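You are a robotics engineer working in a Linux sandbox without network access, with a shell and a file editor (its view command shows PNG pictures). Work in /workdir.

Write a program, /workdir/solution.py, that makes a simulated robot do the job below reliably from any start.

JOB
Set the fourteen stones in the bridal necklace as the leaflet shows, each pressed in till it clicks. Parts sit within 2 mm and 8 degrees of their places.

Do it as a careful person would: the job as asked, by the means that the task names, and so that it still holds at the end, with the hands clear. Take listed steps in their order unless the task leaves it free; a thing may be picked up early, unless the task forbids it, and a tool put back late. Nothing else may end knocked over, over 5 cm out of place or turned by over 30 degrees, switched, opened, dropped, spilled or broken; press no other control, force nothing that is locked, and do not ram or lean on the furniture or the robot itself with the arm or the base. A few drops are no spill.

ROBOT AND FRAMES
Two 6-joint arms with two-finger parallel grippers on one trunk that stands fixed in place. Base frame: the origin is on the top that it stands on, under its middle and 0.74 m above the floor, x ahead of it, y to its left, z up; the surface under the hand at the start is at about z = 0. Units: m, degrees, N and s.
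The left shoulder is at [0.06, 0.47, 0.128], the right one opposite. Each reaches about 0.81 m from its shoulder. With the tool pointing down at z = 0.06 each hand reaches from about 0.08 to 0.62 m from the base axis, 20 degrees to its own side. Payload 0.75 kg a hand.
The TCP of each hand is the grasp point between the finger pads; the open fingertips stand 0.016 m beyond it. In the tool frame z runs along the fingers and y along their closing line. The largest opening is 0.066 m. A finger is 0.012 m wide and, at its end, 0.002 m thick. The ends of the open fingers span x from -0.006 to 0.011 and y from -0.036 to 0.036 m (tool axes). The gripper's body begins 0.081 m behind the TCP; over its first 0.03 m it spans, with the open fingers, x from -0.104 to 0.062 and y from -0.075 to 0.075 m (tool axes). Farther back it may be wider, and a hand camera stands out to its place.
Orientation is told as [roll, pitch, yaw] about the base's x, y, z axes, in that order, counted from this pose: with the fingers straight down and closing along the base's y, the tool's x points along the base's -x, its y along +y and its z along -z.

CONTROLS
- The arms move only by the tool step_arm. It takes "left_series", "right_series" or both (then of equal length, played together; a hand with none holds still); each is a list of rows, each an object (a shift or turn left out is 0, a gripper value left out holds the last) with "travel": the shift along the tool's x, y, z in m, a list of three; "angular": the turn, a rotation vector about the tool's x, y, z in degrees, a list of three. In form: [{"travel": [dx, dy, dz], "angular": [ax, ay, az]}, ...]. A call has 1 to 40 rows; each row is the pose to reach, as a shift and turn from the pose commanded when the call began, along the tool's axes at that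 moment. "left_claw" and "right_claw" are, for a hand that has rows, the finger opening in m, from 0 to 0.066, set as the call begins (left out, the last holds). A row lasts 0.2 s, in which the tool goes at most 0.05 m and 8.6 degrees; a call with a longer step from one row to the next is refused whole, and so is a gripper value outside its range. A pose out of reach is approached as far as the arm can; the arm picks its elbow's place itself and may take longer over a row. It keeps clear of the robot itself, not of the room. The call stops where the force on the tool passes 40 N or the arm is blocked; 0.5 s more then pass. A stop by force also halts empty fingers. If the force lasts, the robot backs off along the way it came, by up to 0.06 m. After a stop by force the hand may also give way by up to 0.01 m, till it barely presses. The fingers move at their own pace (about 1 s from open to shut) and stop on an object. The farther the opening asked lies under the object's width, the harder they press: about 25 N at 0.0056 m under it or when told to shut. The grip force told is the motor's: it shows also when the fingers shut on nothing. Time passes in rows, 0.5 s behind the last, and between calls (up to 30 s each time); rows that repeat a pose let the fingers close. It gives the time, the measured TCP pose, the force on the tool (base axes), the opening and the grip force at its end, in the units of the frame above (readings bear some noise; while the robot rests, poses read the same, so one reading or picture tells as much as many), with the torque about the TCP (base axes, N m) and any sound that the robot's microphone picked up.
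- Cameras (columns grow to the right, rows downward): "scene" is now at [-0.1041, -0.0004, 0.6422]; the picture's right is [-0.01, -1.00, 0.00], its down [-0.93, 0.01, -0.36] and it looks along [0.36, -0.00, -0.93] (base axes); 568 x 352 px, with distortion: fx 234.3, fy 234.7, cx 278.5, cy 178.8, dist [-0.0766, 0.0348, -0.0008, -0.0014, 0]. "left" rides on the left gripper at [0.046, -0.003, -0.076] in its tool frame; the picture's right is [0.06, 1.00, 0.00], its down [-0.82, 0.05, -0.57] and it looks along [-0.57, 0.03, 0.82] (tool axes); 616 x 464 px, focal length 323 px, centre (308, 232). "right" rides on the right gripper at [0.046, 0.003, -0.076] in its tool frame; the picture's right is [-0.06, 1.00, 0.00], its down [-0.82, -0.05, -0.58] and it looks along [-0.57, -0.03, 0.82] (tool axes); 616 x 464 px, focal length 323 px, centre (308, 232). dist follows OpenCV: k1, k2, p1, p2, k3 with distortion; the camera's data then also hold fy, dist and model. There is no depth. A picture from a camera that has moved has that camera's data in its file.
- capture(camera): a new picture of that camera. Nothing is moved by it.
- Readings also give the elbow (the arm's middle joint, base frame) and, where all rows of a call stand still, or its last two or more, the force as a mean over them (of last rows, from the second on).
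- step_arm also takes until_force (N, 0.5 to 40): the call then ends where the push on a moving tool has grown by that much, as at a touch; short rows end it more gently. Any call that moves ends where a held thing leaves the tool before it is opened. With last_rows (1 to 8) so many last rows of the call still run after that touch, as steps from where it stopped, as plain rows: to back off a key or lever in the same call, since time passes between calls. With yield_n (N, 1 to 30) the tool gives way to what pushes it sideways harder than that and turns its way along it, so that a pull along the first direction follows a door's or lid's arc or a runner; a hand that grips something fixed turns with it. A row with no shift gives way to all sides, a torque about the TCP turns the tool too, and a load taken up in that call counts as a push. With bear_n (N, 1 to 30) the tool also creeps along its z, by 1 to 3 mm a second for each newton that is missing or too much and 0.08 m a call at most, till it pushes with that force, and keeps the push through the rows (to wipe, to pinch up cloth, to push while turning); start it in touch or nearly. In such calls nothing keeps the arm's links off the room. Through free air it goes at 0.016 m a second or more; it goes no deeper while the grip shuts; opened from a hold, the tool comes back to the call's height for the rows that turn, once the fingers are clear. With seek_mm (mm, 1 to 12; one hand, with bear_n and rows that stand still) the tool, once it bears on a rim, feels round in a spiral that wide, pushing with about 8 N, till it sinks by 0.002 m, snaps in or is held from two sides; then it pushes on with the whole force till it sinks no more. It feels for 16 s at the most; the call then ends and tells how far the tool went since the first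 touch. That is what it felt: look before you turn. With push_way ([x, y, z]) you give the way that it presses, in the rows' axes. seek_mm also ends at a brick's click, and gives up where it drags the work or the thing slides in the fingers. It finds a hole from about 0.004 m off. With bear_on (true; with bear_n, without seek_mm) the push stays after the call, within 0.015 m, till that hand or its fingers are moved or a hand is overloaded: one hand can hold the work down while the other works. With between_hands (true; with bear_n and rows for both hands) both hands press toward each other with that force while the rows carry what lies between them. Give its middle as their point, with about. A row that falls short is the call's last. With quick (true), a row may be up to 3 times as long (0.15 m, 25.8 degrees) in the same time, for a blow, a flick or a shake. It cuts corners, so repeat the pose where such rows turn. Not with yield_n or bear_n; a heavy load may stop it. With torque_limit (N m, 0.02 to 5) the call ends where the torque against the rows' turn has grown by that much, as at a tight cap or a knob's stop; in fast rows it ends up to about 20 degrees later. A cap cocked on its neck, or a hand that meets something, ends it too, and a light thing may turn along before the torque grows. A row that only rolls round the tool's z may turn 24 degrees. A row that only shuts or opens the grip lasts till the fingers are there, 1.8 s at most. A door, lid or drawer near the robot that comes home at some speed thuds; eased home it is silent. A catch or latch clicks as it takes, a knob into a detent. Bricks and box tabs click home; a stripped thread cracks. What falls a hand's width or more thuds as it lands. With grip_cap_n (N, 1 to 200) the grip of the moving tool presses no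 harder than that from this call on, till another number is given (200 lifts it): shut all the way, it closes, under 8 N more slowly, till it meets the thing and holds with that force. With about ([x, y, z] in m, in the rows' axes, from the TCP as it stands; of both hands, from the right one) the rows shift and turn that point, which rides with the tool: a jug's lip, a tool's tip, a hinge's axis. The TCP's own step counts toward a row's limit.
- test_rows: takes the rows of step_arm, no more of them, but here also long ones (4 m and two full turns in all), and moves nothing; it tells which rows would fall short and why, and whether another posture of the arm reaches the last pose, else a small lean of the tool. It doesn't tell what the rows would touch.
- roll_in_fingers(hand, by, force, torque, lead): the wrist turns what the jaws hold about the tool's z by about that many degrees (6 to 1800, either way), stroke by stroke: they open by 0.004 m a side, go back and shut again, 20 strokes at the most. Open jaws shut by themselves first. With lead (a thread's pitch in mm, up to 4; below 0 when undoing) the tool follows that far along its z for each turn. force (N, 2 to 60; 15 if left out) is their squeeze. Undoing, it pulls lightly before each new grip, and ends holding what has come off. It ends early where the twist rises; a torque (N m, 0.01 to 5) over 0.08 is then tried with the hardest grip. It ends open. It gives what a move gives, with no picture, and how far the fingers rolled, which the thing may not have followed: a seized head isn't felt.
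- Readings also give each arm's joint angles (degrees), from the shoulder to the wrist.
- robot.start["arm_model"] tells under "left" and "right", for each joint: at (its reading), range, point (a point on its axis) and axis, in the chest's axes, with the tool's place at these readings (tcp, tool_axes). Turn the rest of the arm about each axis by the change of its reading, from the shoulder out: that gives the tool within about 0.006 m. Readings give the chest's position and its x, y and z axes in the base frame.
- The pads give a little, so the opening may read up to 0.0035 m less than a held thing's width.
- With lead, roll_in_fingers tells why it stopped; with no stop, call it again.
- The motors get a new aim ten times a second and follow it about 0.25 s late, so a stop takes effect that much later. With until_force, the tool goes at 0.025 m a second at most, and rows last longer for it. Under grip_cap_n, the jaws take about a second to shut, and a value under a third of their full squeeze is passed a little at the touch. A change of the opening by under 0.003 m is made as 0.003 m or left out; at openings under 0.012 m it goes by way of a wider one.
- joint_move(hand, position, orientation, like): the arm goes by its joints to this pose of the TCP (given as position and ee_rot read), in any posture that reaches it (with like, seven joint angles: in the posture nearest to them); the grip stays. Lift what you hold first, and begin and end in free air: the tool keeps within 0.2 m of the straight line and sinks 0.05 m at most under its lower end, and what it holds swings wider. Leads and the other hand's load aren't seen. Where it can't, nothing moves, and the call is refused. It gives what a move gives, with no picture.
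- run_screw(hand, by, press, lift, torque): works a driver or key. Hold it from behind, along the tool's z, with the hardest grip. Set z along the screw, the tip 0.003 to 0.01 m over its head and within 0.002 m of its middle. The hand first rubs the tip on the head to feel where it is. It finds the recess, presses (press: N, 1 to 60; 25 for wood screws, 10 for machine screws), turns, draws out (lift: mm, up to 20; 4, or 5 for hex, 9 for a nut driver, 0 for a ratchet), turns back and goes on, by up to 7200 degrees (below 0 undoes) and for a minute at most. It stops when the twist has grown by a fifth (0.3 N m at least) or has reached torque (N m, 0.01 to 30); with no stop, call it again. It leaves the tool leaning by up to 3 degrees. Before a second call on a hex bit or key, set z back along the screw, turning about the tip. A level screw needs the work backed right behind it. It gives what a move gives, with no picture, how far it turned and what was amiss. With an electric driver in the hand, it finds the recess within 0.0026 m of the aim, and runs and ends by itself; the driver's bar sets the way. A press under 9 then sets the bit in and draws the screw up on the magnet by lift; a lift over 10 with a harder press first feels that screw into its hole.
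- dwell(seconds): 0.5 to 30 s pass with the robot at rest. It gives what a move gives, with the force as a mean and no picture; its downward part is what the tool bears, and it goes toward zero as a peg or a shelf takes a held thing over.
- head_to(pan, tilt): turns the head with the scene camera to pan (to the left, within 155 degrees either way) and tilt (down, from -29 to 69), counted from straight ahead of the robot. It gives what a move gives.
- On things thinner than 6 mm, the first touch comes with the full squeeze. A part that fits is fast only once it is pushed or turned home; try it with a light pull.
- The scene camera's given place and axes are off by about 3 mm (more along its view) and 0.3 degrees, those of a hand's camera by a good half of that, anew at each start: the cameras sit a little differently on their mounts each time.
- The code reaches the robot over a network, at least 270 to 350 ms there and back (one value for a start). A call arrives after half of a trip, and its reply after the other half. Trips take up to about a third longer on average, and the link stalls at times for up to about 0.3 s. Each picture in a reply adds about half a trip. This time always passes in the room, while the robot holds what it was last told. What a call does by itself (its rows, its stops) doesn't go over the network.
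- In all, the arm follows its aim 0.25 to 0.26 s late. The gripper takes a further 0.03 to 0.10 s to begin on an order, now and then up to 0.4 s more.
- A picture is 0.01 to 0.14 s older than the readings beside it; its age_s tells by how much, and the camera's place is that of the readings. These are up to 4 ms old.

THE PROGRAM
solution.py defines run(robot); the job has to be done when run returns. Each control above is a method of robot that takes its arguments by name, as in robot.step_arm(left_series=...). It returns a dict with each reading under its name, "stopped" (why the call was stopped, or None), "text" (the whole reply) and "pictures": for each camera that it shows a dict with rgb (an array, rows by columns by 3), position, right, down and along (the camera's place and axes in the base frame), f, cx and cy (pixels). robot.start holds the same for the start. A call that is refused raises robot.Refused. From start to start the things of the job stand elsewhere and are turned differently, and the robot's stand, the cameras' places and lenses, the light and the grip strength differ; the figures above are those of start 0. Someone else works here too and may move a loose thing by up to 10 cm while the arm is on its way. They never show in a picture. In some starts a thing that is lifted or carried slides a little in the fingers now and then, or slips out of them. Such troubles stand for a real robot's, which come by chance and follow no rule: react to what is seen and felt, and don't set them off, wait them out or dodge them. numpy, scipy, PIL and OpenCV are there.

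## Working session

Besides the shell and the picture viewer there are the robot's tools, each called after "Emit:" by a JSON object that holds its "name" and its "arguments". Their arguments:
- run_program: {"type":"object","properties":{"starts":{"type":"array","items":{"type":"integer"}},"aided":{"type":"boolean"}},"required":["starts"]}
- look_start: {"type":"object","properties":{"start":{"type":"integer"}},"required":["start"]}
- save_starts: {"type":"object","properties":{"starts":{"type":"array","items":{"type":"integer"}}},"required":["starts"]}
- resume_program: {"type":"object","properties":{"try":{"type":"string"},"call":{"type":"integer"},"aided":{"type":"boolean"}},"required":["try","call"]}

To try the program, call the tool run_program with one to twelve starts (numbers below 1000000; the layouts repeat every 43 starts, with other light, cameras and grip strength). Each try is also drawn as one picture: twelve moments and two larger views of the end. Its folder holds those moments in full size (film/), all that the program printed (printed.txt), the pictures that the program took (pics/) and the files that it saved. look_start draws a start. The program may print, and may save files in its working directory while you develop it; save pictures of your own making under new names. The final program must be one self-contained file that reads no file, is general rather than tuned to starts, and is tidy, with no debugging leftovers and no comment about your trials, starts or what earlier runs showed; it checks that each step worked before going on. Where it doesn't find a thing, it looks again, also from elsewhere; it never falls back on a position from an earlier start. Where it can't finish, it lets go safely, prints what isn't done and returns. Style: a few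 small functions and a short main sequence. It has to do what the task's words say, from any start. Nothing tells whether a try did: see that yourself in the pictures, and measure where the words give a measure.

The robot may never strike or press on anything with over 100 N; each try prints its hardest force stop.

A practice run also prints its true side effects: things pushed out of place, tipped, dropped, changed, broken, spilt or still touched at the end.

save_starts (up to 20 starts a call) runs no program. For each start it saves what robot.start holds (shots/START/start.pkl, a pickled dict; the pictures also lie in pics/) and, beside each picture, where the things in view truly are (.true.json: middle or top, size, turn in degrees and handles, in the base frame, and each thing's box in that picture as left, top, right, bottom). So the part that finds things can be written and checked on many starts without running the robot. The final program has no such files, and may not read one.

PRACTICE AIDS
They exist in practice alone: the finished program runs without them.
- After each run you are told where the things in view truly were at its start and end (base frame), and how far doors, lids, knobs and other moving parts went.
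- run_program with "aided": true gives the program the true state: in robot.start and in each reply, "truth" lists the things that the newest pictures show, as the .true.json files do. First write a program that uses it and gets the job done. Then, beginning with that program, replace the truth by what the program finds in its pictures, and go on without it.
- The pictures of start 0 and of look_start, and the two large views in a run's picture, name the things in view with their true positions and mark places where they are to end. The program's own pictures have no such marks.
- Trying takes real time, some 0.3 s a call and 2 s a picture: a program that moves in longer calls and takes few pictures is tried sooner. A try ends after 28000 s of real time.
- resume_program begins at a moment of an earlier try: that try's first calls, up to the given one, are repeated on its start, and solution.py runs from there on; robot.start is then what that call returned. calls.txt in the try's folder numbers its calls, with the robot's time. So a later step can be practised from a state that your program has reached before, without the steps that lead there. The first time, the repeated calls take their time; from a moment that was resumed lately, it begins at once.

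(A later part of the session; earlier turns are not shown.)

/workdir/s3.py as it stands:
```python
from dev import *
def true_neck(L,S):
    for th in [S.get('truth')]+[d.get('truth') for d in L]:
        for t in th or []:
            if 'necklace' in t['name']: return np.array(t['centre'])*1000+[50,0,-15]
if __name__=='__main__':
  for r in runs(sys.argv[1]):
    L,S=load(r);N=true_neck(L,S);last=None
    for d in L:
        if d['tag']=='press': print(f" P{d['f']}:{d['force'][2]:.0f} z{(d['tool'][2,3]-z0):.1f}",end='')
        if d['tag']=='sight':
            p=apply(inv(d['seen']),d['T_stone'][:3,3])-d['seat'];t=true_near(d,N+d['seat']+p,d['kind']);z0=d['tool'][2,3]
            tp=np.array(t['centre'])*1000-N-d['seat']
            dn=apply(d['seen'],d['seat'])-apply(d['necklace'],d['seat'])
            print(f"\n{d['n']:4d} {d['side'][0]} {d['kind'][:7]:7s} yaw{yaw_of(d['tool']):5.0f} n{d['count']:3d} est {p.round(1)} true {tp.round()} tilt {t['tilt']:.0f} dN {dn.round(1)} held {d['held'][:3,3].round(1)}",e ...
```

Emit:
{"name": "run_program", "arguments": {"starts": [46,47,50,51,52,54,14,60,66,74,32,77], "aided": true}}

```text
start 46: the program ran to its end; ended at 1027 s after 729 calls; force stops 0; side effects: none; picture: runs/022_start46/film.png
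truly, at the start (base frame, m): green square stone middle [0.173, -0.082, 0.006], turned 11.0 degrees; blue square stone middle [0.186, 0.354, 0.006], turned 178.0 degrees; blue square stone middle [0.332, 0.375, 0.006], turned -51.0 degrees; white pearl stone middle [0.161, -0.135, 0.006], turned -105.0 degrees; white pearl stone middle [0.255, -0.289, 0.012], turned 175.0 degrees; white pearl stone middle [0.457, 0.133, 0.006], turned 140.0 degrees; white pearl stone middle [0.284, 0.144, 0.012], turned 60.0 degrees; pink round stone middle [0.144, -0.051, 0.006], turned -93.0 degrees; pink round stone middle [0.171, -0.392, 0.006], turned 123.0 degrees; red oval stone middle [0.29, -0.306, 0.012], turned 76.0 degrees; red oval stone middle [0.464, 0.307, 0.006], turned -157.0 degrees; red oval stone middle [0.39, -0.22, 0.006], turned -164.0 degrees; red oval stone middle [0.087, 0.014, 0.006], turned -44.0 degrees; green pear stone middle [0.273, -0.38, 0.012], turned -67.0 degrees; bridal necklace middle [0.323, -0.03, 0.015], turned -90.0 degrees; bead mat middle [0.31, 0.216, 0.003], turned -88.0 degrees
truly, at the end (base frame, m): green square stone middle [0.3, -0.029, 0.02], turned -1.0 degrees; blue square stone middle [0.329, 0.028, 0.02], turned 179.0 degrees; blue square stone middle [0.328, -0.087, 0.02], turned -1.0 degrees; white pearl stone middle [0.308, -0.061, 0.02], turned -108.0 degrees; white pearl stone middle [0.358, -0.101, 0.02], turned 160.0 degrees; white pearl stone middle [0.308, 0.003, 0.02], turned 141.0 degrees; white pearl stone middle [0.359, 0.042, 0.02], turned 51.0 degrees; pink round stone middle [0.29, -0.096, 0.02], turned -93.0 degrees; pink round stone middle [0.291, 0.038, 0.02], turned -178.0 degrees; red oval stone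 middle [0.328, -0.126, 0.02], turned 89.0 degrees; red oval stone middle [0.269, -0.005, 0.02], turned -85.0 degrees; red oval stone middle [0.269, -0.053, 0.02], turned -93.0 degrees; red oval stone middle [0.329, 0.068, 0.02], turned -90.0 degrees; green pear stone middle [0.235, -0.029, 0.02], turned -91.0 degrees; roller ball middle [0.24, 0.495, 0.018], turned 0.0 degrees; bead mat middle [0.254, -0.311, 0.003], turned -97.0 degrees
  729 All fourteen stones are set. | 0 setbacks 0 slips 3 presses 0 pops

start 47: the program ran to its end; ended at 1014 s after 710 calls; force stops 0; side effects: none; picture: runs/022_start47/film.png
truly, at the start (base frame, m): green square stone middle [0.055, -0.293, 0.006], turned -50.0 degrees; blue square stone middle [0.148, 0.37, 0.006], turned -11.0 degrees; blue square stone middle [0.005, 0.097, 0.006], turned -64.0 degrees; white pearl stone middle [0.261, -0.395, 0.006], turned 111.0 degrees; white pearl stone middle [0.195, -0.264, 0.012], turned 130.0 degrees; white pearl stone middle [0.244, 0.272, 0.012], turned -162.0 degrees; white pearl stone middle [0.289, 0.263, 0.012], turned 55.0 degrees; pink round stone middle [0.076, -0.245, 0.006], turned 147.0 degrees; pink round stone middle [0.003, -0.265, 0.006], turned 44.0 degrees; red oval stone middle [0.119, -0.122, 0.006], turned -158.0 degrees; red oval stone middle [0.422, 0.086, 0.006], turned -168.0 degrees; red oval stone middle [0.178, -0.168, 0.006], turned -87.0 degrees; red oval stone middle [0.27, 0.17, 0.012], turned -73.0 degrees; green pear stone middle [0.364, -0.359, 0.006], turned 7.0 degrees; bridal necklace middle [0.273, -0.03, 0.015], turned -90.0 degrees; leaflet middle [0.557, 0.02, 0.133], turned -93.0 degrees
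truly, at the end (base frame, m): green square stone middle [0.25, -0.03, 0.02], turned -91.0 degrees; blue square stone middle [0.278, -0.087, 0.02], turned -1.0 degrees; blue square stone middle [0.279, 0.028, 0.02], turned -90.0 degrees; white pearl stone middle [0.257, -0.062, 0.02], turned 117.0 degrees; white pearl stone middle [0.307, -0.102, 0.02], turned 125.0 degrees; white pearl stone middle [0.309, 0.041, 0.02], turned -166.0 degrees; white pearl stone middle [0.258, 0.002, 0.02], turned 46.0 degrees; pink round stone middle [0.241, 0.038, 0.02], turned 144.0 degrees; pink round stone middle [0.239, -0.097, 0.02], turned 18.0 degrees; red oval stone middle [0.277, -0.127, 0.02], turned -91.0 degrees; red oval stone middle [0.219, -0.005, 0.02], turned -86.0 degrees; red oval stone middle [0.279, 0.067, 0.02], turned -89.0 degrees; red oval stone middle [0.219, -0.053, 0.02], turned -92.0 degrees; green pear stone middle [0.185, -0.029, 0.02], turned -93.0 degrees; roller ball middle [0.19, 0.495, 0.018], turned 0.0 degrees; bead mat middle [0.243, -0.285, 0.003], turned -90.0 degrees
  710 All fourteen stones are set. | 1 setbacks 0 slips 1 presses 0 pops

start 50: the program ran to its end; ended at 1198 s after 786 calls; force stops 0; side effects: none; picture: runs/022_start50/film.png
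truly, at the start (base frame, m): green square stone middle [0.067, 0.113, 0.006], turned 61.0 degrees; blue square stone middle [0.276, 0.246, 0.012], turned -1.0 degrees; blue square stone middle [0.44, 0.239, 0.006], turned -48.0 degrees; white pearl stone middle [0.228, -0.353, 0.006], turned -14.0 degrees; white pearl stone middle [0.397, -0.305, 0.006], turned 171.0 degrees; white pearl stone middle [0.239, 0.394, 0.006], turned 71.0 degrees; white pearl stone middle [0.112, 0.339, 0.006], turned 32.0 degrees; pink round stone middle [0.366, -0.181, 0.006], turned -137.0 degrees; pink round stone middle [0.072, -0.32, 0.006], turned -73.0 degrees; red oval stone middle [0.335, -0.124, 0.006], turned -89.0 degrees; red oval stone middle [0.103, -0.029, 0.006], turned -150.0 degrees; red oval stone middle [0.147, -0.131, 0.006], turned -56.0 degrees; red oval stone middle [0.186, 0.256, 0.012], turned -5.0 degrees; green pear stone middle [0.235, -0.241, 0.012], turned 65.0 degrees; leaflet middle [0.514, -0.01, 0.133], turned -85.0 degrees; bridal necklace middle [0.273, 0.02, 0.015], turned -90.0 degrees
truly, at the end (base frame, m): green square stone middle [0.25, 0.019, 0.02], turned 91.0 degrees; blue square stone middle [0.278, 0.077, 0.02], turned 1.0 degrees; blue square stone middle [0.279, -0.038, 0.02], turned -89.0 degrees; white pearl stone middle [0.309, -0.052, 0.02], turned -16.0 degrees; white pearl stone middle [0.258, -0.013, 0.02], turned 168.0 degrees; white pearl stone middle [0.307, 0.091, 0.02], turned 68.0 degrees; white pearl stone middle [0.257, 0.051, 0.02], turned 5.0 degrees; pink round stone middle [0.241, -0.048, 0.02], turned -134.0 degrees; pink round stone middle [0.24, 0.087, 0.02], turned -69.0 degrees; red oval stone middle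 [0.219, 0.043, 0.02], turned -90.0 degrees; red oval stone middle [0.219, -0.005, 0.02], turned -93.0 degrees; red oval stone middle [0.279, -0.077, 0.02], turned -90.0 degrees; red oval stone middle [0.277, 0.116, 0.02], turned -91.0 degrees; green pear stone middle [0.185, 0.019, 0.02], turned -91.0 degrees; bead mat middle [0.243, 0.275, 0.003], turned -90.0 degrees; roller ball middle [0.19, 0.545, 0.018], turned 0.0 degrees
  786 All fourteen stones are set. | 3 setbacks 0 slips 4 presses 0 pops

start 51: the program ran to its end; ended at 971 s after 681 calls; force stops 0; side effects: none; picture: runs/022_start51/film.png
truly, at the start (base frame, m): green square stone middle [0.406, -0.357, 0.006], turned 86.0 degrees; blue square stone middle [0.483, 0.144, 0.006], turned -1.0 degrees; blue square stone middle [0.33, 0.321, 0.012], turned -126.0 degrees; white pearl stone middle [0.405, -0.293, 0.006], turned 123.0 degrees; white pearl stone middle [0.355, -0.268, 0.012], turned -14.0 degrees; white pearl stone middle [0.387, 0.305, 0.012], turned 54.0 degrees; pink round stone middle [0.06, -0.258, 0.006], turned -137.0 degrees; pink round stone middle [0.119, -0.269, 0.006], turned -110.0 degrees; red oval stone middle [0.418, -0.207, 0.006], turned 167.0 degrees; red oval stone middle [0.098, -0.075, 0.006], turned 5.0 degrees; red oval stone middle [0.161, -0.037, 0.006], turned -1.0 degrees; red oval stone middle [0.422, 0.211, 0.007], turned 99.0 degrees; green pear stone middle [0.347, -0.344, 0.012], turned -75.0 degrees; bridal necklace middle [0.323, -0.03, 0.015], turned -90.0 degrees; bead mat middle [0.324, 0.253, 0.003], turned -84.0 degrees; bead mat middle [0.293, -0.285, 0.003], turned -90.0 degrees
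truly, at the end (base frame, m): green square stone middle [0.3, -0.03, 0.02], turned 90.0 degrees; blue square stone middle [0.329, -0.088, 0.02], turned 0.0 degrees; blue square stone middle [0.328, 0.027, 0.02], turned -90.0 degrees; white pearl stone middle [0.357, 0.041, 0.02], turned 119.0 degrees; pink round stone middle [0.289, 0.037, 0.02], turned -106.0 degrees; red oval stone middle [0.329, -0.127, 0.02], turned 90.0 degrees; red oval stone middle [0.269, -0.055, 0.02], turned 88.0 degrees; red oval stone middle [0.269, -0.007, 0.02], turned 91.0 degrees; red oval stone middle [0.327, 0.067, 0.02], turned -85.0 degrees; green pear stone middle [0.235, -0.031, 0.02], turned -89.0 degrees; roller ball middle [0.24, 0.535, 0.018], turned 0.0 degrees; bead mat middle [0.293, -0.285, 0.003], turned -90.0 degrees; gold attar cap middle [0.305, 0.58, 0.017], turned 0.0 degrees; gold attar cap middle [0.36, 0.58, 0.017], turned 0.0 degrees; roller rack middle [0.24, 0.555, 0.008], turned -90.0 degrees; roller ball middle [0.24, 0.575, 0.018], turned 0.0 degrees
  681 All fourteen stones are set. | 4 setbacks 1 slips 1 presses 0 pops

start 52: the program ran to its end; ended at 1136 s after 771 calls; force stops 0; side effects: none; picture: runs/022_start52/film.png
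truly, at the start (base frame, m): green square stone middle [0.297, -0.236, 0.007], turned -4.0 degrees; blue square stone middle [0.135, 0.068, 0.006], turned -161.0 degrees; blue square stone middle [0.466, 0.071, 0.006], turned 43.0 degrees; white pearl stone middle [0.194, 0.07, 0.006], turned 152.0 degrees; white pearl stone middle [0.171, 0.232, 0.006], turned -146.0 degrees; white pearl stone middle [0.424, 0.106, 0.006], turned 53.0 degrees; red oval stone middle [0.227, -0.473, 0.006], turned -168.0 degrees; red oval stone middle [0.281, 0.059, 0.006], turned -126.0 degrees; red oval stone middle [0.34, -0.344, 0.012], turned -154.0 degrees; red oval stone middle [0.341, 0.317, 0.006], turned 163.0 degrees; green pear stone middle [0.12, -0.269, 0.006], turned 80.0 degrees; bead mat middle [0.317, -0.324, 0.003], turned -87.0 degrees; bead mat middle [0.293, 0.175, 0.003], turned -90.0 degrees; bridal necklace middle [0.323, -0.08, 0.015], turned -90.0 degrees; leaflet middle [0.606, -0.062, 0.133], turned -92.0 degrees; roller ball middle [0.24, 0.445, 0.018], turned 0.0 degrees
truly, at the end (base frame, m): blue square stone middle [0.328, -0.138, 0.02], turned 179.0 degrees; blue square stone middle [0.329, -0.023, 0.02], turned -1.0 degrees; white pearl stone middle [0.308, -0.048, 0.02], turned 46.0 degrees; pink round stone middle [0.291, -0.012, 0.02], turned 133.0 degrees; red oval stone middle [0.327, -0.177, 0.02], turned -90.0 degrees; red oval stone middle [0.27, -0.055, 0.02], turned -91.0 degrees; red oval stone middle [0.269, -0.103, 0.02], turned -87.0 degrees; red oval stone middle [0.33, 0.017, 0.02], turned 91.0 degrees; green pear stone middle [0.236, -0.079, 0.02], turned -95.0 degrees; bead mat middle [0.317, -0.324, 0.003], turned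 -86.0 degrees; gold attar cap middle [0.305, 0.53, 0.017], turned 0.0 degrees; gold attar cap middle [0.36, 0.53, 0.017], turned 0.0 degrees; roller rack middle [0.24, 0.505, 0.008], turned -90.0 degrees; gold attar cap middle [0.305, 0.585, 0.017], turned 0.0 degrees; gold attar cap middle [0.36, 0.585, 0.017], turned 0.0 degrees; bead mat middle [0.293, 0.175, 0.003], turned -90.0 degrees
  771 All fourteen stones are set. | 1 setbacks 0 slips 1 presses 0 pops

start 54: the program ran to its end; ended at 1197 s after 801 calls; force stops 0; side effects: none; picture: runs/022_start54/film.png
truly, at the start (base frame, m): green square stone middle [0.39, -0.228, 0.007], turned -4.0 degrees; blue square stone middle [0.167, -0.091, 0.006], turned 153.0 degrees; blue square stone middle [0.114, -0.026, 0.006], turned 125.0 degrees; white pearl stone middle [0.213, -0.436, 0.006], turned -91.0 degrees; white pearl stone middle [0.516, -0.368, 0.006], turned -24.0 degrees; white pearl stone middle [0.106, 0.036, 0.006], turned 78.0 degrees; white pearl stone middle [0.338, 0.363, 0.006], turned 20.0 degrees; pink round stone middle [0.2, -0.218, 0.006], turned 137.0 degrees; pink round stone middle [0.42, -0.306, 0.006], turned 57.0 degrees; red oval stone middle [0.381, -0.192, 0.006], turned -4.0 degrees; red oval stone middle [0.088, 0.262, 0.006], turned -178.0 degrees; red oval stone middle [0.34, -0.169, 0.012], turned -4.0 degrees; red oval stone middle [0.233, 0.128, 0.006], turned -93.0 degrees; green pear stone middle [0.203, -0.296, 0.01], turned -53.0 degrees; bead mat middle [0.293, -0.285, 0.003], turned -90.0 degrees; leaflet middle [0.549, -0.117, 0.133], turned -90.0 degrees
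truly, at the end (base frame, m): green square stone middle [0.3, -0.03, 0.02], turned 180.0 degrees; blue square stone middle [0.329, 0.028, 0.02], turned -180.0 degrees; blue square stone middle [0.328, -0.088, 0.02], turned 90.0 degrees; white pearl stone middle [0.308, 0.002, 0.02], turned -80.0 degrees; white pearl stone middle [0.357, -0.102, 0.02], turned -29.0 degrees; white pearl stone middle [0.359, 0.041, 0.02], turned 84.0 degrees; white pearl stone middle [0.307, -0.062, 0.02], turned 10.0 degrees; pink round stone middle [0.291, 0.038, 0.02], turned 136.0 degrees; pink round stone middle [0.289, -0.097, 0.02], turned 67.0 degrees; red oval stone middle [0.327, -0.127, 0.02], turned -92.0 degrees; red oval stone middle [0.269, -0.054, 0.02], turned -93.0 degrees; red oval stone middle [0.329, 0.067, 0.02], turned 89.0 degrees; red oval stone middle [0.269, -0.005, 0.02], turned -91.0 degrees; green pear stone middle [0.235, -0.029, 0.02], turned -91.0 degrees; roller ball middle [0.24, 0.495, 0.018], turned 0.0 degrees; roller ball middle [0.24, 0.535, 0.018], turned 0.0 degrees
  801 All fourteen stones are set. | 0 setbacks 0 slips 1 presses 0 pops

start 14: the program ran to its end; ended at 1250 s after 859 calls; force stops 0; side effects: none; picture: runs/022_start14/film.png
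truly, at the start (base frame, m): green square stone middle [0.468, -0.268, 0.006], turned 124.0 degrees; blue square stone middle [0.394, 0.139, 0.006], turned -54.0 degrees; blue square stone middle [0.364, 0.187, 0.012], turned 2.0 degrees; white pearl stone middle [0.095, -0.321, 0.006], turned -38.0 degrees; white pearl stone middle [0.126, -0.058, 0.006], turned 120.0 degrees; white pearl stone middle [0.43, 0.294, 0.006], turned 82.0 degrees; white pearl stone middle [0.192, 0.365, 0.006], turned 40.0 degrees; pink round stone middle [0.166, -0.035, 0.006], turned 139.0 degrees; pink round stone middle [0.366, -0.193, 0.007], turned -149.0 degrees; red oval stone middle [0.183, -0.381, 0.006], turned 156.0 degrees; red oval stone middle [0.171, 0.131, 0.006], turned 75.0 degrees; red oval stone middle [0.258, -0.18, 0.006], turned 26.0 degrees; red oval stone middle [0.057, 0.194, 0.006], turned -77.0 degrees; green pear stone middle [0.13, 0.016, 0.006], turned 13.0 degrees; bridal necklace middle [0.323, -0.03, 0.015], turned -90.0 degrees; leaflet middle [0.573, -0.016, 0.133], turned -98.0 degrees
truly, at the end (base frame, m): green square stone middle [0.3, -0.031, 0.02], turned 90.0 degrees; blue square stone middle [0.328, 0.027, 0.02], turned -90.0 degrees; blue square stone middle [0.329, -0.088, 0.02], turned 0.0 degrees; white pearl stone middle [0.358, 0.041, 0.02], turned -54.0 degrees; white pearl stone middle [0.359, -0.102, 0.02], turned 126.0 degrees; white pearl stone middle [0.308, -0.063, 0.02], turned 77.0 degrees; white pearl stone middle [0.307, 0.001, 0.02], turned 45.0 degrees; pink round stone middle [0.291, -0.098, 0.02], turned 138.0 degrees; pink round stone middle [0.29, 0.036, 0.02], turned 105.0 degrees; red oval stone middle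 [0.328, 0.066, 0.02], turned 91.0 degrees; red oval stone middle [0.269, -0.055, 0.02], turned 89.0 degrees; red oval stone middle [0.329, -0.128, 0.02], turned 91.0 degrees; red oval stone middle [0.269, -0.007, 0.02], turned -87.0 degrees; green pear stone middle [0.235, -0.031, 0.02], turned -90.0 degrees; roller ball middle [0.24, 0.495, 0.018], turned 0.0 degrees; roller ball middle [0.24, 0.535, 0.018], turned 0.0 degrees
  859 All fourteen stones are set. | 0 setbacks 0 slips 4 presses 0 pops

start 60: the program ran to its end; ended at 1017 s after 740 calls; force stops 0; side effects: none; picture: runs/022_start60/film.png
truly, at the start (base frame, m): green square stone middle [0.166, -0.155, 0.006], turned -170.0 degrees; blue square stone middle [0.067, -0.049, 0.006], turned -9.0 degrees; blue square stone middle [0.322, 0.127, 0.012], turned -169.0 degrees; white pearl stone middle [0.153, -0.338, 0.006], turned 49.0 degrees; white pearl stone middle [0.303, -0.373, 0.012], turned 132.0 degrees; white pearl stone middle [0.144, 0.063, 0.006], turned -157.0 degrees; pink round stone middle [0.245, -0.469, 0.006], turned -68.0 degrees; red oval stone middle [0.12, -0.138, 0.006], turned 52.0 degrees; red oval stone middle [0.116, 0.112, 0.006], turned 175.0 degrees; red oval stone middle [0.418, -0.287, 0.006], turned 118.0 degrees; red oval stone middle [0.231, 0.089, 0.012], turned -62.0 degrees; green pear stone middle [0.172, -0.036, 0.006], turned 26.0 degrees; bead mat middle [0.294, 0.153, 0.003], turned -85.0 degrees; bridal necklace middle [0.323, -0.08, 0.015], turned -90.0 degrees; bead mat middle [0.293, -0.335, 0.003], turned -90.0 degrees; leaflet middle [0.581, -0.137, 0.133], turned -90.0 degrees
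truly, at the end (base frame, m): green square stone middle [0.3, -0.079, 0.02], turned 180.0 degrees; blue square stone middle [0.328, -0.137, 0.02], turned 0.0 degrees; blue square stone middle [0.329, -0.022, 0.02], turned 180.0 degrees; white pearl stone middle [0.308, -0.047, 0.02], turned 133.0 degrees; pink round stone middle [0.29, -0.012, 0.02], turned 53.0 degrees; red oval stone middle [0.269, -0.103, 0.02], turned 90.0 degrees; red oval stone middle [0.269, -0.055, 0.02], turned -89.0 degrees; red oval stone middle [0.327, -0.177, 0.02], turned 87.0 degrees; red oval stone middle [0.329, 0.017, 0.02], turned -87.0 degrees; green pear stone middle [0.235, -0.079, 0.02], turned -92.0 degrees; roller ball middle [0.24, 0.445, 0.018], turned 0.0 degrees; roller ball middle [0.24, 0.485, 0.018], turned 0.0 degrees; bead mat middle [0.293, -0.336, 0.003], turned -90.0 degrees; gold attar cap middle [0.305, 0.53, 0.017], turned 0.0 degrees; roller rack middle [0.24, 0.505, 0.008], turned -90.0 degrees; roller ball middle [0.24, 0.525, 0.018], turned 0.0 degrees
  740 All fourteen stones are set. | 0 setbacks 0 slips 2 presses 0 pops

start 66: the program ran to its end; ended at 1149 s after 803 calls; force stops 0; side effects: none; picture: runs/022_start66/film.png
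truly, at the start (base frame, m): green square stone middle [0.102, -0.192, 0.006], turned 92.0 degrees; blue square stone middle [0.444, 0.09, 0.012], turned -102.0 degrees; blue square stone middle [0.341, 0.243, 0.007], turned 46.0 degrees; white pearl stone middle [0.285, -0.358, 0.012], turned 158.0 degrees; white pearl stone middle [0.347, -0.341, 0.012], turned -34.0 degrees; white pearl stone middle [0.134, 0.023, 0.006], turned 117.0 degrees; white pearl stone middle [0.165, 0.231, 0.006], turned -159.0 degrees; pink round stone middle [0.18, -0.408, 0.006], turned 138.0 degrees; pink round stone middle [0.3, -0.455, 0.006], turned 4.0 degrees; red oval stone middle [0.119, -0.139, 0.006], turned 46.0 degrees; red oval stone middle [0.378, 0.313, 0.006], turned -147.0 degrees; red oval stone middle [0.145, -0.02, 0.006], turned -67.0 degrees; red oval stone middle [0.207, 0.13, 0.006], turned 19.0 degrees; green pear stone middle [0.155, -0.353, 0.006], turned 43.0 degrees; bridal necklace middle [0.323, -0.08, 0.015], turned -90.0 degrees; bead mat middle [0.418, 0.177, 0.003], turned -113.0 degrees
truly, at the end (base frame, m): green square stone middle [0.301, -0.079, 0.02], turned 90.0 degrees; blue square stone middle [0.329, -0.021, 0.02], turned -90.0 degrees; blue square stone middle [0.328, -0.137, 0.02], turned 90.0 degrees; white pearl stone middle [0.358, -0.151, 0.02], turned 150.0 degrees; white pearl stone middle [0.308, -0.047, 0.02], turned -33.0 degrees; white pearl stone middle [0.308, -0.111, 0.02], turned 117.0 degrees; white pearl stone middle [0.359, -0.008, 0.02], turned -166.0 degrees; pink round stone middle [0.29, -0.146, 0.02], turned 139.0 degrees; pink round stone middle [0.291, -0.012, 0.02], turned 1.0 degrees; red oval stone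 middle [0.328, -0.176, 0.02], turned 90.0 degrees; red oval stone middle [0.269, -0.055, 0.02], turned -90.0 degrees; red oval stone middle [0.269, -0.103, 0.02], turned -92.0 degrees; red oval stone middle [0.329, 0.018, 0.02], turned 90.0 degrees; green pear stone middle [0.236, -0.079, 0.02], turned -93.0 degrees; roller ball middle [0.24, 0.445, 0.018], turned 0.0 degrees; bead mat middle [0.293, -0.335, 0.003], turned -90.0 degrees
  803 All fourteen stones are set. | 1 setbacks 0 slips 3 presses 0 pops

start 74: the program ran to its end; ended at 1455 s after 945 calls; force stops 0; side effects: none; picture: runs/022_start74/film.png
truly, at the start (base frame, m): green square stone middle [0.432, -0.145, 0.006], turned -109.0 degrees; blue square stone middle [0.17, 0.38, 0.012], turned -145.0 degrees; blue square stone middle [0.313, 0.369, 0.012], turned 88.0 degrees; white pearl stone middle [0.152, -0.15, 0.006], turned -43.0 degrees; white pearl stone middle [0.382, -0.153, 0.007], turned -37.0 degrees; white pearl stone middle [0.218, 0.253, 0.012], turned -166.0 degrees; white pearl stone middle [0.37, 0.197, 0.006], turned 136.0 degrees; pink round stone middle [0.199, -0.292, 0.006], turned 101.0 degrees; pink round stone middle [0.07, -0.16, 0.006], turned 103.0 degrees; red oval stone middle [0.314, -0.126, 0.008], turned -48.0 degrees; red oval stone middle [0.381, 0.262, 0.007], turned -70.0 degrees; red oval stone middle [0.388, -0.275, 0.012], turned -45.0 degrees; red oval stone middle [0.466, 0.222, 0.006], turned -48.0 degrees; green pear stone middle [0.178, 0.011, 0.006], turned 94.0 degrees; bridal necklace middle [0.323, 0.02, 0.015], turned -90.0 degrees; bead mat middle [0.326, -0.257, 0.003], turned -79.0 degrees
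truly, at the end (base frame, m): green square stone middle [0.301, 0.021, 0.02], turned -91.0 degrees; blue square stone middle [0.329, -0.037, 0.02], turned -90.0 degrees; blue square stone middle [0.329, 0.078, 0.02], turned 90.0 degrees; white pearl stone middle [0.358, -0.051, 0.02], turned -38.0 degrees; white pearl stone middle [0.308, -0.011, 0.02], turned 130.0 degrees; white pearl stone middle [0.359, 0.092, 0.02], turned -163.0 degrees; white pearl stone middle [0.308, 0.053, 0.02], turned 138.0 degrees; pink round stone middle [0.29, -0.046, 0.02], turned 102.0 degrees; pink round stone middle [0.291, 0.088, 0.02], turned 109.0 degrees; red oval stone middle [0.269, -0.003, 0.02], turned -92.0 degrees; red oval stone middle [0.269, 0.045, 0.02], turned -90.0 degrees; red oval stone middle [0.328, -0.076, 0.02], turned -96.0 degrees; red oval stone middle [0.329, 0.118, 0.02], turned -88.0 degrees; green pear stone middle [0.236, 0.021, 0.02], turned -91.0 degrees; bead mat middle [0.257, 0.314, 0.003], turned -84.0 degrees; roller ball middle [0.24, 0.545, 0.018], turned 0.0 degrees
  945 All fourteen stones are set. | 1 setbacks 0 slips 5 presses 0 pops

start 32: the program ran to its end; ended at 1473 s after 971 calls; force stops 0; side effects: none; picture: runs/022_start32/film.png
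truly, at the start (base frame, m): green square stone middle [0.424, -0.201, 0.006], turned -156.0 degrees; blue square stone middle [0.357, 0.362, 0.006], turned 33.0 degrees; blue square stone middle [0.42, 0.184, 0.006], turned -174.0 degrees; white pearl stone middle [0.353, -0.356, 0.007], turned 8.0 degrees; white pearl stone middle [0.438, -0.251, 0.006], turned 123.0 degrees; white pearl stone middle [0.436, 0.24, 0.006], turned 92.0 degrees; white pearl stone middle [0.058, 0.169, 0.006], turned -21.0 degrees; pink round stone middle [0.091, -0.315, 0.006], turned -2.0 degrees; pink round stone middle [0.08, -0.26, 0.006], turned 90.0 degrees; red oval stone middle [0.263, -0.183, 0.007], turned 96.0 degrees; red oval stone middle [0.173, 0.05, 0.006], turned 104.0 degrees; red oval stone middle [0.283, -0.409, 0.006], turned 30.0 degrees; red oval stone middle [0.224, 0.266, 0.012], turned 77.0 degrees; green pear stone middle [0.33, -0.185, 0.011], turned -44.0 degrees; bridal necklace middle [0.323, -0.03, 0.015], turned -90.0 degrees; bead mat middle [0.287, -0.277, 0.003], turned -79.0 degrees
truly, at the end (base frame, m): green square stone middle [0.3, -0.031, 0.02], turned -180.0 degrees; blue square stone middle [0.328, 0.027, 0.02], turned 0.0 degrees; blue square stone middle [0.329, -0.088, 0.02], turned -180.0 degrees; white pearl stone middle [0.358, 0.041, 0.02], turned 49.0 degrees; white pearl stone middle [0.308, 0.001, 0.02], turned 124.0 degrees; white pearl stone middle [0.308, -0.063, 0.02], turned 89.0 degrees; white pearl stone middle [0.359, -0.102, 0.02], turned -26.0 degrees; pink round stone middle [0.29, 0.036, 0.02], turned 3.0 degrees; pink round stone middle [0.291, -0.098, 0.02], turned 84.0 degrees; red oval stone middle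 [0.269, -0.055, 0.02], turned -91.0 degrees; red oval stone middle [0.328, 0.066, 0.02], turned 90.0 degrees; red oval stone middle [0.329, -0.128, 0.02], turned 87.0 degrees; red oval stone middle [0.269, -0.007, 0.02], turned 91.0 degrees; green pear stone middle [0.235, -0.031, 0.02], turned -91.0 degrees; roller ball middle [0.24, 0.495, 0.018], turned 0.0 degrees; bead mat middle [0.286, -0.281, 0.003], turned -80.0 degrees
  971 All fourteen stones are set. | 1 setbacks 0 slips 1 presses 0 pops

start 77: the program ran to its end; ended at 1157 s after 786 calls; force stops 0; side effects: none; picture: runs/022_start77/film.png
truly, at the start (base frame, m): green square stone middle [0.096, -0.338, 0.006], turned 77.0 degrees; blue square stone middle [0.149, -0.107, 0.006], turned 84.0 degrees; blue square stone middle [0.157, 0.07, 0.006], turned 65.0 degrees; white pearl stone middle [0.25, -0.312, 0.012], turned -119.0 degrees; white pearl stone middle [0.452, -0.375, 0.006], turned -162.0 degrees; white pearl stone middle [0.237, 0.096, 0.012], turned 175.0 degrees; pink round stone middle [0.416, -0.245, 0.006], turned 126.0 degrees; pink round stone middle [0.045, -0.284, 0.006], turned -131.0 degrees; red oval stone middle [0.143, 0.001, 0.006], turned -104.0 degrees; red oval stone middle [0.353, 0.083, 0.007], turned 155.0 degrees; red oval stone middle [0.412, -0.41, 0.006], turned -74.0 degrees; red oval stone middle [0.225, 0.169, 0.012], turned -141.0 degrees; green pear stone middle [0.47, -0.318, 0.006], turned -99.0 degrees; bridal necklace middle [0.323, -0.08, 0.015], turned -90.0 degrees; bead mat middle [0.293, 0.168, 0.003], turned -85.0 degrees; bead mat middle [0.293, -0.335, 0.003], turned -90.0 degrees
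truly, at the end (base frame, m): green square stone middle [0.3, -0.081, 0.02], turned 91.0 degrees; blue square stone middle [0.328, -0.023, 0.02], turned 91.0 degrees; red oval stone middle [0.327, 0.016, 0.02], turned -89.0 degrees; red oval stone middle [0.269, -0.057, 0.02], turned -92.0 degrees; red oval stone middle [0.329, -0.178, 0.02], turned -91.0 degrees; red oval stone middle [0.269, -0.105, 0.02], turned -90.0 degrees; green pear stone middle [0.235, -0.081, 0.02], turned -89.0 degrees; roller ball middle [0.24, 0.445, 0.018], turned 0.0 degrees; bead mat middle [0.293, -0.335, 0.003], turned -90.0 degrees; gold attar cap middle [0.305, 0.53, 0.017], turned 0.0 degrees; gold attar cap middle [0.36, 0.53, 0.017], turned 0.0 degrees; roller rack middle [0.24, 0.505, 0.008], turned -90.0 degrees; gold attar cap middle [0.305, 0.585, 0.017], turned 0.0 degrees; gold attar cap middle [0.36, 0.585, 0.017], turned 0.0 degrees; bead mat middle [0.293, 0.167, 0.003], turned -85.0 degrees; bridal necklace middle [0.324, -0.081, 0.015], turned -90.0 degrees
  786 All fourteen stones are set. | 2 setbacks 0 slips 1 presses 0 pops
```

```bash
cd /workdir && for r in runs/022_*; do echo "== $r"; grep -v -E "  (pick|down|insert|press) |cal |calls" $r/notes.txt | cut -c1-200; done
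```

```text
== runs/022_start14
  859 All fourteen stones are set.
== runs/022_start32
  239   gone pearl [226. -34.  23.] 0.46
  262 Trying again: the fingers missed the pink round.
  577   gone pink round [ 330. -349.    6.] 0.0
  603   round 2
  971 All fourteen stones are set.
== runs/022_start46
  116   gone blue square [187. 353.   6.] 0.57
  729 All fourteen stones are set.
== runs/022_start47
   79 Trying again: the fingers missed the green square.
   87   gone green square [ -95. -177.    5.] 0.0
  710 All fourteen stones are set.
== runs/022_start50
  597 Trying again: a finger came down on something.
  715 Trying again: a finger came down on something.
  726 Trying again: a finger came down on something.
  786 All fourteen stones are set.
== runs/022_start51
  163   gone pearl [221. -37.  21.] 0.36
  565 Trying again: the left arm cannot reach down.
  573 Trying again: the red oval is not where it was.
  582   gone red oval [396. 203.   7.] -0.42
  596 Trying again: the left arm cannot reach down.
  613    call 613 step_arm stopped in row 5 (left hand): the held thing left the tool; the commanded pose is now the measured one 
  613 Trying again: the left arm was stopped.
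  614   SLIP red oval [379. 165.  75.]
  681 All fourteen stones are set.
== runs/022_start52
  523 Trying again: the fingers missed the red oval.
  771 All fourteen stones are set.
== runs/022_start54
  801 All fourteen stones are set.
== runs/022_start60
  740 All fourteen stones are set.
== runs/022_start66
   70 Trying again: the right arm cannot reach down.
   79   gone green square [ 204. -179.    6.] 0.0
  739   gone red oval [144. -16.   6.] 0.61
  803 All fourteen stones are set.
== runs/022_start74
  429 Trying again: the fingers missed the pink round.
  552   gone pink round [  68. -160.    6.] 0.55
  609   gone pearl [222.  16.  23.] 0.38
  945 All fourteen stones are set.
== runs/022_start77
  192   gone pearl [221. -87.  23.] 0.55
  337 Trying again: the pearl does not go into its seat.
  703 Trying again: the left arm cannot reach down.
  786 All fourteen stones are set.
```

View /workdir/runs/022_start77/film.png

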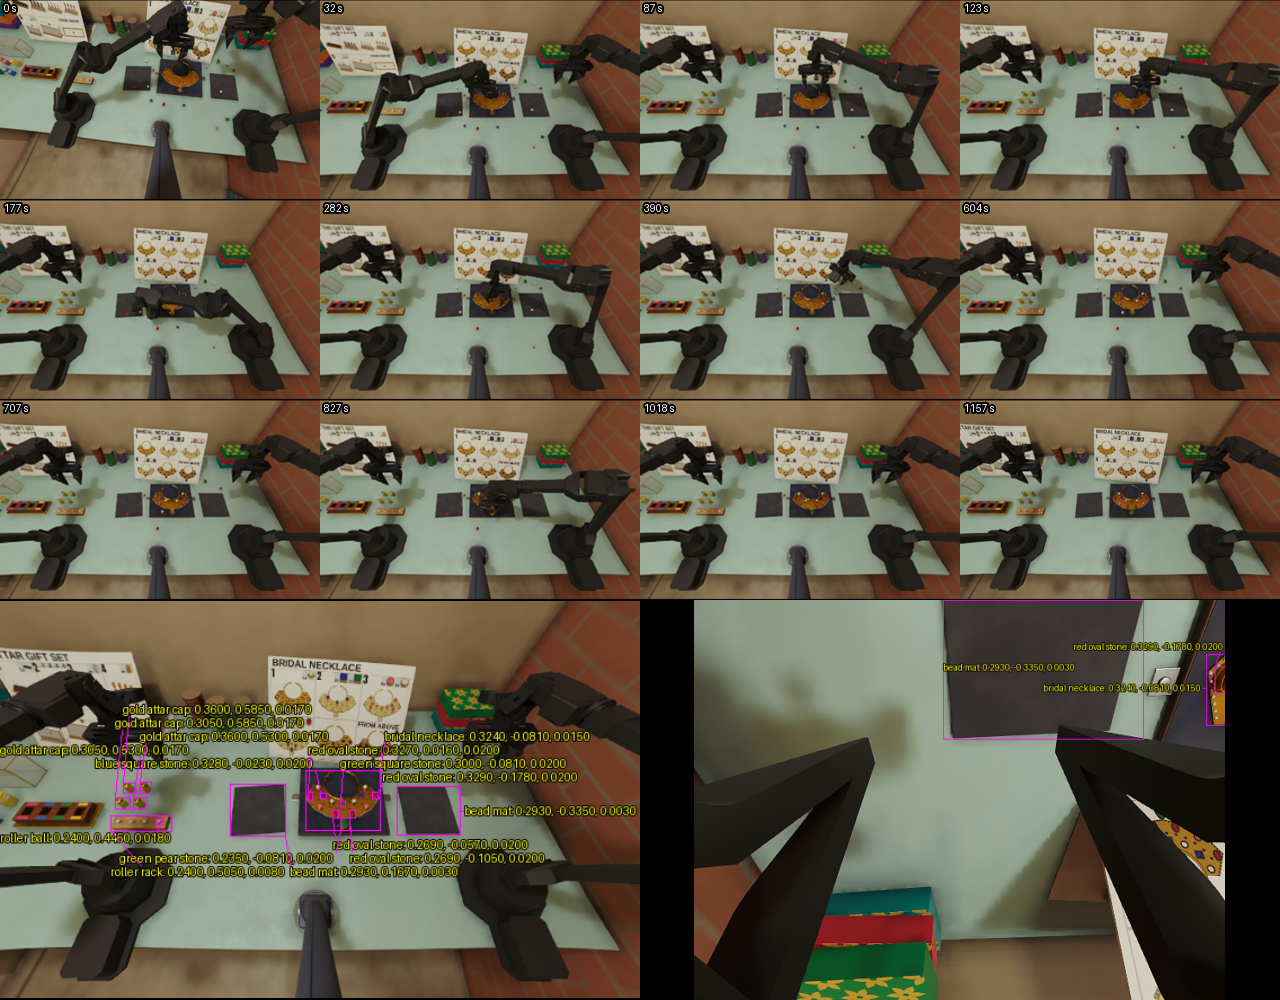

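```bash
cd /workdir && f() { echo "== $*"; python tr.py 022_start$1 $2 $3 | grep -v " step " | cut -c1-230; }; f 47 58 90; f 66 58 82; f 52 505 545; f 74 415 450; f 32 245 285
```

```text
== 47 58 90
59 search  [ 171. -147.  257.] yaw 0 lean -0 lag [0. 0. 0. 0. 0. 0.]
62 search  [  18. -133.  257.] yaw 0 lean -1 lag [0. 0. 0. 0. 0. 0.]
65 inspect [  72. -295.   81.] yaw 0 lean 14 lag [0. 0. 0. 0. 0. 0.] green square [  50. -296.    6.] t0 q0.71 c175 lv0 | green square [  55. -293.    6.] t0
70 hover   [  50. -292.   38.] yaw 130 lean 0 lag [-0.3  0.   0.1  0.9  0.2 -0.8] green square [   0. -219.    6.] t0 q0.00 c0 lv0 | pink round [   3. -265.    6.] t0
74 tap     [  -0. -218.   16.] yaw 166 lean 0 lag [-0.1  0.   0.1  0.9  0.2 -0.5] green square [ -95. -177.    5.] t0 q0.00 c0 lv-1 | pink round [   3. -265.    6.] t0
77 shut    [ -92. -176.   21.] yaw 23 lean -0 lag [-0.  -0.2  0.1  1.2 -0.  -0.6]
== 66 58 82
59 search  [ 224. -197.  258.] yaw -0 lean -0 lag [0. 0. 0. 0. 0. 0.]
62 search  [  74. -176.  255.] yaw 0 lean -1 lag [0. 0. 0. 0. 0. 0.]
65 inspect [ 106. -197.   88.] yaw 0 lean -1 lag [0. 0. 0. 0. 0. 0.] green square [  99. -201.    6.] t0 q0.80 c175 lv0 | green square [ 102. -192.    6.] t0
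70 hover   [ 103. -198.   40.] yaw 2 lean -0 lag [-0.1  0.2  0.3  0.4  0.1 -0.3] green square [ 204. -179.    6.] t0 q0.00 c0 lv0 | red oval [ 119. -139.    6.] t0
== 52 505 545
511 inspect [279.  68.  76.] yaw -0 lean 0 lag [ 0.   0.3  0.7  0.  -0.1 -0.2] red oval [279.  61.   6.] t0 q0.82 c187 lv0 | red oval [281.  59.   6.] t0
516 hover   [279.  59.  38.] yaw -81 lean 0 lag [ 0.   0.3  0.8 -0.  -0.3 -0. ] red oval [279.  59.   6.] t0 q0.85 c185 lv0 | red oval [281.  59.   6.] t0
519 tap     [278.  56.  20.] yaw -81 lean -0 lag [-0.1  0.3  0.8 -0.  -0.3 -0.1] red oval [279.  61.  10.] t0 q0.74 c176 lv3 | red oval [281.  59.   6.] t0
521 shut    [278.  58.  29.] yaw -81 lean -0 lag [-0.1  0.5  0.6 -0.1 -0.3 -0.1]
528 inspect [ 220. -471.   78.] yaw -0 lean 0 lag [-0.2  0.1  0.8  0.2 -0.5 -0.3] red oval [ 221. -474.    6.] t0 q0.83 c187 lv0 | red oval [ 227. -473.    6.] t0
533 hover   [ 229. -490.   37.] yaw -66 lean 31 lag [ 0.2  0.1  0.3 -0.7 -0.4  0.5] red oval [ 221. -475.    6.] t0 q0.78 c186 lv0 | red oval [ 227. -473.    6.] t0
537 tap     [ 226. -482.   15.] yaw -65 lean 30 lag [ 0.   0.1  0.3 -0.8 -0.3  0.3] red oval [ 221. -475.    4.] t0 q0.84 c187 lv-2 | red oval [ 227. -473.    6.] t0
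539 shut    [ 223. -484.   17.] yaw -65 lean 30 lag [ 0.5  0.2  0.1 -1.  -0.3  0.9]
== 74 415 450
416 inspect [  76. -158.   73.] yaw 63 lean 1 lag [-0.4  0.3  0.8  0.1 -0.4 -0.6] pink round [  69. -159.    6.] t0 q0.66 c113 lv0 | pink round [  70. -160.    6.] t0
421 hover   [  71. -158.   37.] yaw 108 lean 0 lag [-0.4  0.3  0.6  0.8 -0.3 -1. ] pink round [  68. -160.    6.] t0 q0.73 c105 lv0 | pink round [  70. -160.    6.] t0
425 tap     [  68. -157.   17.] yaw 108 lean -0 lag [-0.3  0.3  0.6  0.8 -0.3 -0.8] pink round [  68. -160.    6.] t0 q0.55 c69 lv-0 | pink round [  70. -160.    6.] t0
427 shut    [  67. -158.   19.] yaw 108 lean 0 lag [-0.5  0.2  0.5  1.1 -0.1 -1.4]
432 inspect [ 147. -154.   77.] yaw 108 lean 1 lag [-0.5  0.2  0.5  1.1 -0.1 -1.4] pearl [ 150. -150.    6.] t0 q0.73 c118 lv0 | pearl [ 152. -150.    6.] t0
437 hover   [ 148. -150.   40.] yaw 166 lean -0 lag [-0.3  0.7  0.4  0.7 -0.1 -0.5] pearl [ 149. -150.    6.] t0 q0.60 c92 lv0 | pearl [ 152. -150.    6.] t0
441 tap     [ 146. -149.   17.] yaw 166 lean -0 lag [-0.4  0.7  0.4  0.7 -0.1 -0.7] pearl [ 149. -150.    6.] t0 q0.37 c66 lv-0 | pearl [ 152. -150.    6.] t0
443 shut    [ 146. -150.   22.] yaw 166 lean 0 lag [-0.6  0.7  0.4  0.8 -0.1 -1.1]
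449 sight   [351. -48.  56.] yaw 163 lean -1 lag [-0.5  0.3  0.7  0.2 -0.2 -0.5] n56 w0 est [-1.   1.1 40.3] true [ 0.  0. 40.] t1 dN [-0.2 -0.1 -0.4] held [ 3.3  0.  16. ]
== 32 245 285
247 inspect [  87. -264.   79.] yaw -0 lean -1 lag [-0.2  0.2  0.6 -0.1 -0.5 -0.1] pink round [  83. -260.    6.] t0 q0.69 c120 lv0 | pink round [  80. -260.    6.] t0
252 hover   [  87. -262.   37.] yaw -11 lean -1 lag [-0.3  0.5  0.3  0.7 -0.4 -0.7] pink round [ 196. -308.    6.] t0 q0.00 c0 lv0 | pink round [ 168. -294.    6.] t0
256 tap     [ 199. -307.   16.] yaw -11 lean 0 lag [-0.5  0.3  0.5  0.7 -0.4 -0.9] pink round [ 330. -349.    6.] t0 q0.00 c0 lv-1 | pearl [ 353. -356.    7.] t90
260 shut    [ 333. -348.   23.] yaw -10 lean -0 lag [-0.1  0.7  0.6 -0.7 -0.7  0.4]
265 inspect [  82. -312.   75.] yaw -25 lean -16 lag [-0.1  0.7  0.6 -0.7 -0.7  0.4] pink round [  94. -315.    6.] t0 q0.72 c97 lv0 | pink round [  91. -315.    6.] t0
270 hover   [ 107. -310.   36.] yaw 39 lean 14 lag [ 0.1  0.6  0.5  0.5 -0.5 -0.4] pink round [  92. -315.    6.] t0 q0.72 c117 lv0 | pink round [  91. -315.    6.] t0
274 tap     [  97. -311.   16.] yaw 39 lean 15 lag [ 0.3  0.5  0.6  0.5 -0.5 -0.4] pink round [  93. -315.    5.] t0 q0.72 c116 lv-1 | pink round [  91. -315.    6.] t0
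276 shut    [  98. -313.   17.] yaw 39 lean 15 lag [ 0.3  0.5  0.5  0.6 -0.3 -0.4]
285 down    [239.  26.  30.] yaw 45 lean 15 lag [ 0.  -0.7  0.5  0.4 -0.1 -0.3]
```

```bash
cd /workdir && f() { echo "== $*"; python tr.py 022_start$1 $2 $3 | cut -c1-200; }; f 74 422 430; f 74 548 566 | grep -v " step "; f 51 555 640 | grep -v " step "; f 51 606 615
```

```text
== 74 422 430
422 step    r [  70.7 -156.5   18.7] [-0.5, 0.2, 105.5] F [-0.8, 0.0, 0.4] o 31.1  
423 step    r [  70.5 -156.6   17.2] [-0.5, 0.2, 105.5] F [-0.8, -0.7, 8.5] o 31.1  
424 step    r [  70.5 -156.5   17.2] [-0.5, 0.2, 105.5] F [-0.9, -4.6, 14.8] o 31.3  
425 tap     [  68. -157.   17.] yaw 108 lean -0 lag [-0.3  0.3  0.6  0.8 -0.3 -0.8] pink round [  68. -160.    6.] t0 q0.55 c69 lv-0 | pink round [  70. -160.    6.] t0
426 step    r [  69.7 -155.6   21.5] [-0.6, 0.1, 105.1] F [-0.7, 0.8, 1.7] o 31.1  
427 step    r [  69.9 -157.1   19.7] [-0.5, 0.5, 105.2] F [-0.9, -0.2, 0.9] o 0.0  
427 shut    [  67. -158.   19.] yaw 108 lean 0 lag [-0.5  0.2  0.5  1.1 -0.1 -1.4]
428 step    r [  69.9 -157.2   19.7] [-0.5, 0.6, 105.2] F [-0.5, -0.6, -0.1] o 17.0  
429 step    r [  70.1 -166.1   60.2] [-0.2, 2.0, 105.1] F [-0.8, 0.1, 0.0] o 17.0  
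== 74 548 566
557 search  [  20. -162.  247.] yaw 0 lean -1 lag [-0.4  0.2  1.   0.1 -0.3 -0.6]
562 inspect [ 97. -65.  73.] yaw -0 lean -1 lag [-0.   0.2  0.9  0.  -0.4 -0.1] pink round [ 89. -64.   6.] t0 q0.72 c107 lv0 | pink round [ 91. -69.   6.] t0
== 51 555 640
557 inspect [409. 210.  77.] yaw -1 lean 1 lag [-0.1  0.2  0.7  0.2 -0.2 -0.3] red oval [412. 207.  13.] t163 q0.77 c21 lv6 | red oval [422. 211.   7.] t90
562 inspect [444. 205.  69.] yaw 179 lean -31 lag [-0.1  0.2  0.7  0.2 -0.2 -0.3] red oval [412. 206.   8.] t103 q0.60 c98 lv0 | red oval [422. 211.   7.] t90
568 inspect [408. 208.  71.] yaw 178 lean -2 lag [-0.1  0.2  0.7  0.2 -0.2 -0.3] red oval [414. 206.   7.] t97 q0.88 c77 lv0 | red oval [422. 211.   7.] t90
585 search  [340. 208. 265.] yaw 0 lean -1 lag [ 0.2 -1.3  0.4 -0.4 -0.1 -0.2]
588 inspect [414. 204. 103.] yaw -0 lean -1 lag [ 0.2 -1.3  0.4 -0.4 -0.1 -0.2] red oval [413. 206.  13.] t160 q0.75 c26 lv6 | red oval [422. 211.   7.] t90
593 inspect [447. 204.  90.] yaw -180 lean -29 lag [ 0.2 -1.3  0.4 -0.4 -0.1 -0.2] red oval [412. 206.   8.] t104 q0.63 c90 lv0 | red oval [422. 211.   7.] t90
599 inspect [409. 206.  85.] yaw 179 lean -0 lag [ 0.2 -1.3  0.4 -0.4 -0.1 -0.2] red oval [413. 206.   7.] t114 q0.87 c65 lv0 | red oval [422. 211.   7.] t90
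604 hover   [430. 204.  43.] yaw 172 lean -30 lag [ 0.2 -1.2  0.3 -0.5 -0.  -0.4] red oval [409. 207.   7.] t114 q0.44 c85 lv0 | red oval [422. 211.   7.] t90
607 tap     [414. 205.  25.] yaw 172 lean -29 lag [ 0.2 -1.5  0.9 -0.4 -0.3 -0.4] red oval [416. 206.  13.] t114 q0.13 c73 lv5 | red oval [422. 211.   7.] t90
609 shut    [418. 206.  27.] yaw 172 lean -30 lag [ 0.2 -1.2  0.4 -0.4 -0.1 -0.5]
619 search  [327. 169. 259.] yaw -1 lean -0 lag [ 0.2 -1.2  0.4 -0.4 -0.1 -0.5]
622 inspect [439. 167.  92.] yaw -2 lean -1 lag [ 0.2 -1.2  0.4 -0.4 -0.1 -0.5] red oval [444. 168.   7.] t94 q0.88 c84 lv0 | red oval [449. 172.   7.] t90
627 hover   [411. 162.  52.] yaw 10 lean -45 lag [-0.3  0.6 -0.4 -0.5 -0.3  0.3] red oval [445. 171.   7.] t94 q0.66 c153 lv0 | red oval [449. 172.   7.] t90
630 tap     [439. 170.  18.] yaw 11 lean -45 lag [-0.3  0.6 -0.4 -0.6 -0.4  0.2] red oval [448. 172.   7.] t94 q0.58 c148 lv0 | red oval [449. 172.   7.] t90
632 shut    [442. 171.  20.] yaw 11 lean -45 lag [-0.3  0.6 -0.6 -0.3 -0.3  0.2]
== 51 606 615
606 step    l [419.7 208.2  17.5] [-5.4, -26.6, 177.9] F [4.4, -1.8, 6.3] o 38.6  
607 tap     [414. 205.  25.] yaw 172 lean -29 lag [ 0.2 -1.5  0.9 -0.4 -0.3 -0.4] red oval [416. 206.  13.] t114 q0.13 c73 lv5 | red oval [422. 211.   7.] t90
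608 step    l [424.1 208.7  20. ] [-6.0, -27.2, 178.6] F [4.9, -2.2, -0.9] o 38.9  
609 step    l [423.4 208.9  19.4] [-5.9, -27.3, 178.4] F [4.7, -3.2, 1.2] o 19.9  
609 shut    [418. 206.  27.] yaw 172 lean -30 lag [ 0.2 -1.2  0.4 -0.4 -0.1 -0.5]
610 step    l [431.4 204.8  61.1] [-6.0, -27.7, 177.8] F [0.3, -0.2, -2.7] o 19.9  
611 step    l [431.4 205.   61.6] [-6.0, -27.7, 177.8] F [0.7, 0.3, -2.1] o 19.9  
613 step    l [386.2 165.5  70.7] [-15.3, -8.8, 180.0] F [1.3, -0.8, 0.2] o 0.0  stopped in row 5 (left hand): the held thing left the tool; the commanded pose is now the measured one
614 step    l [386.2 165.5  70.7] [-15.3, -8.8, 180.0] F [0.3, -0.6, -0.3] o 0.0  
```

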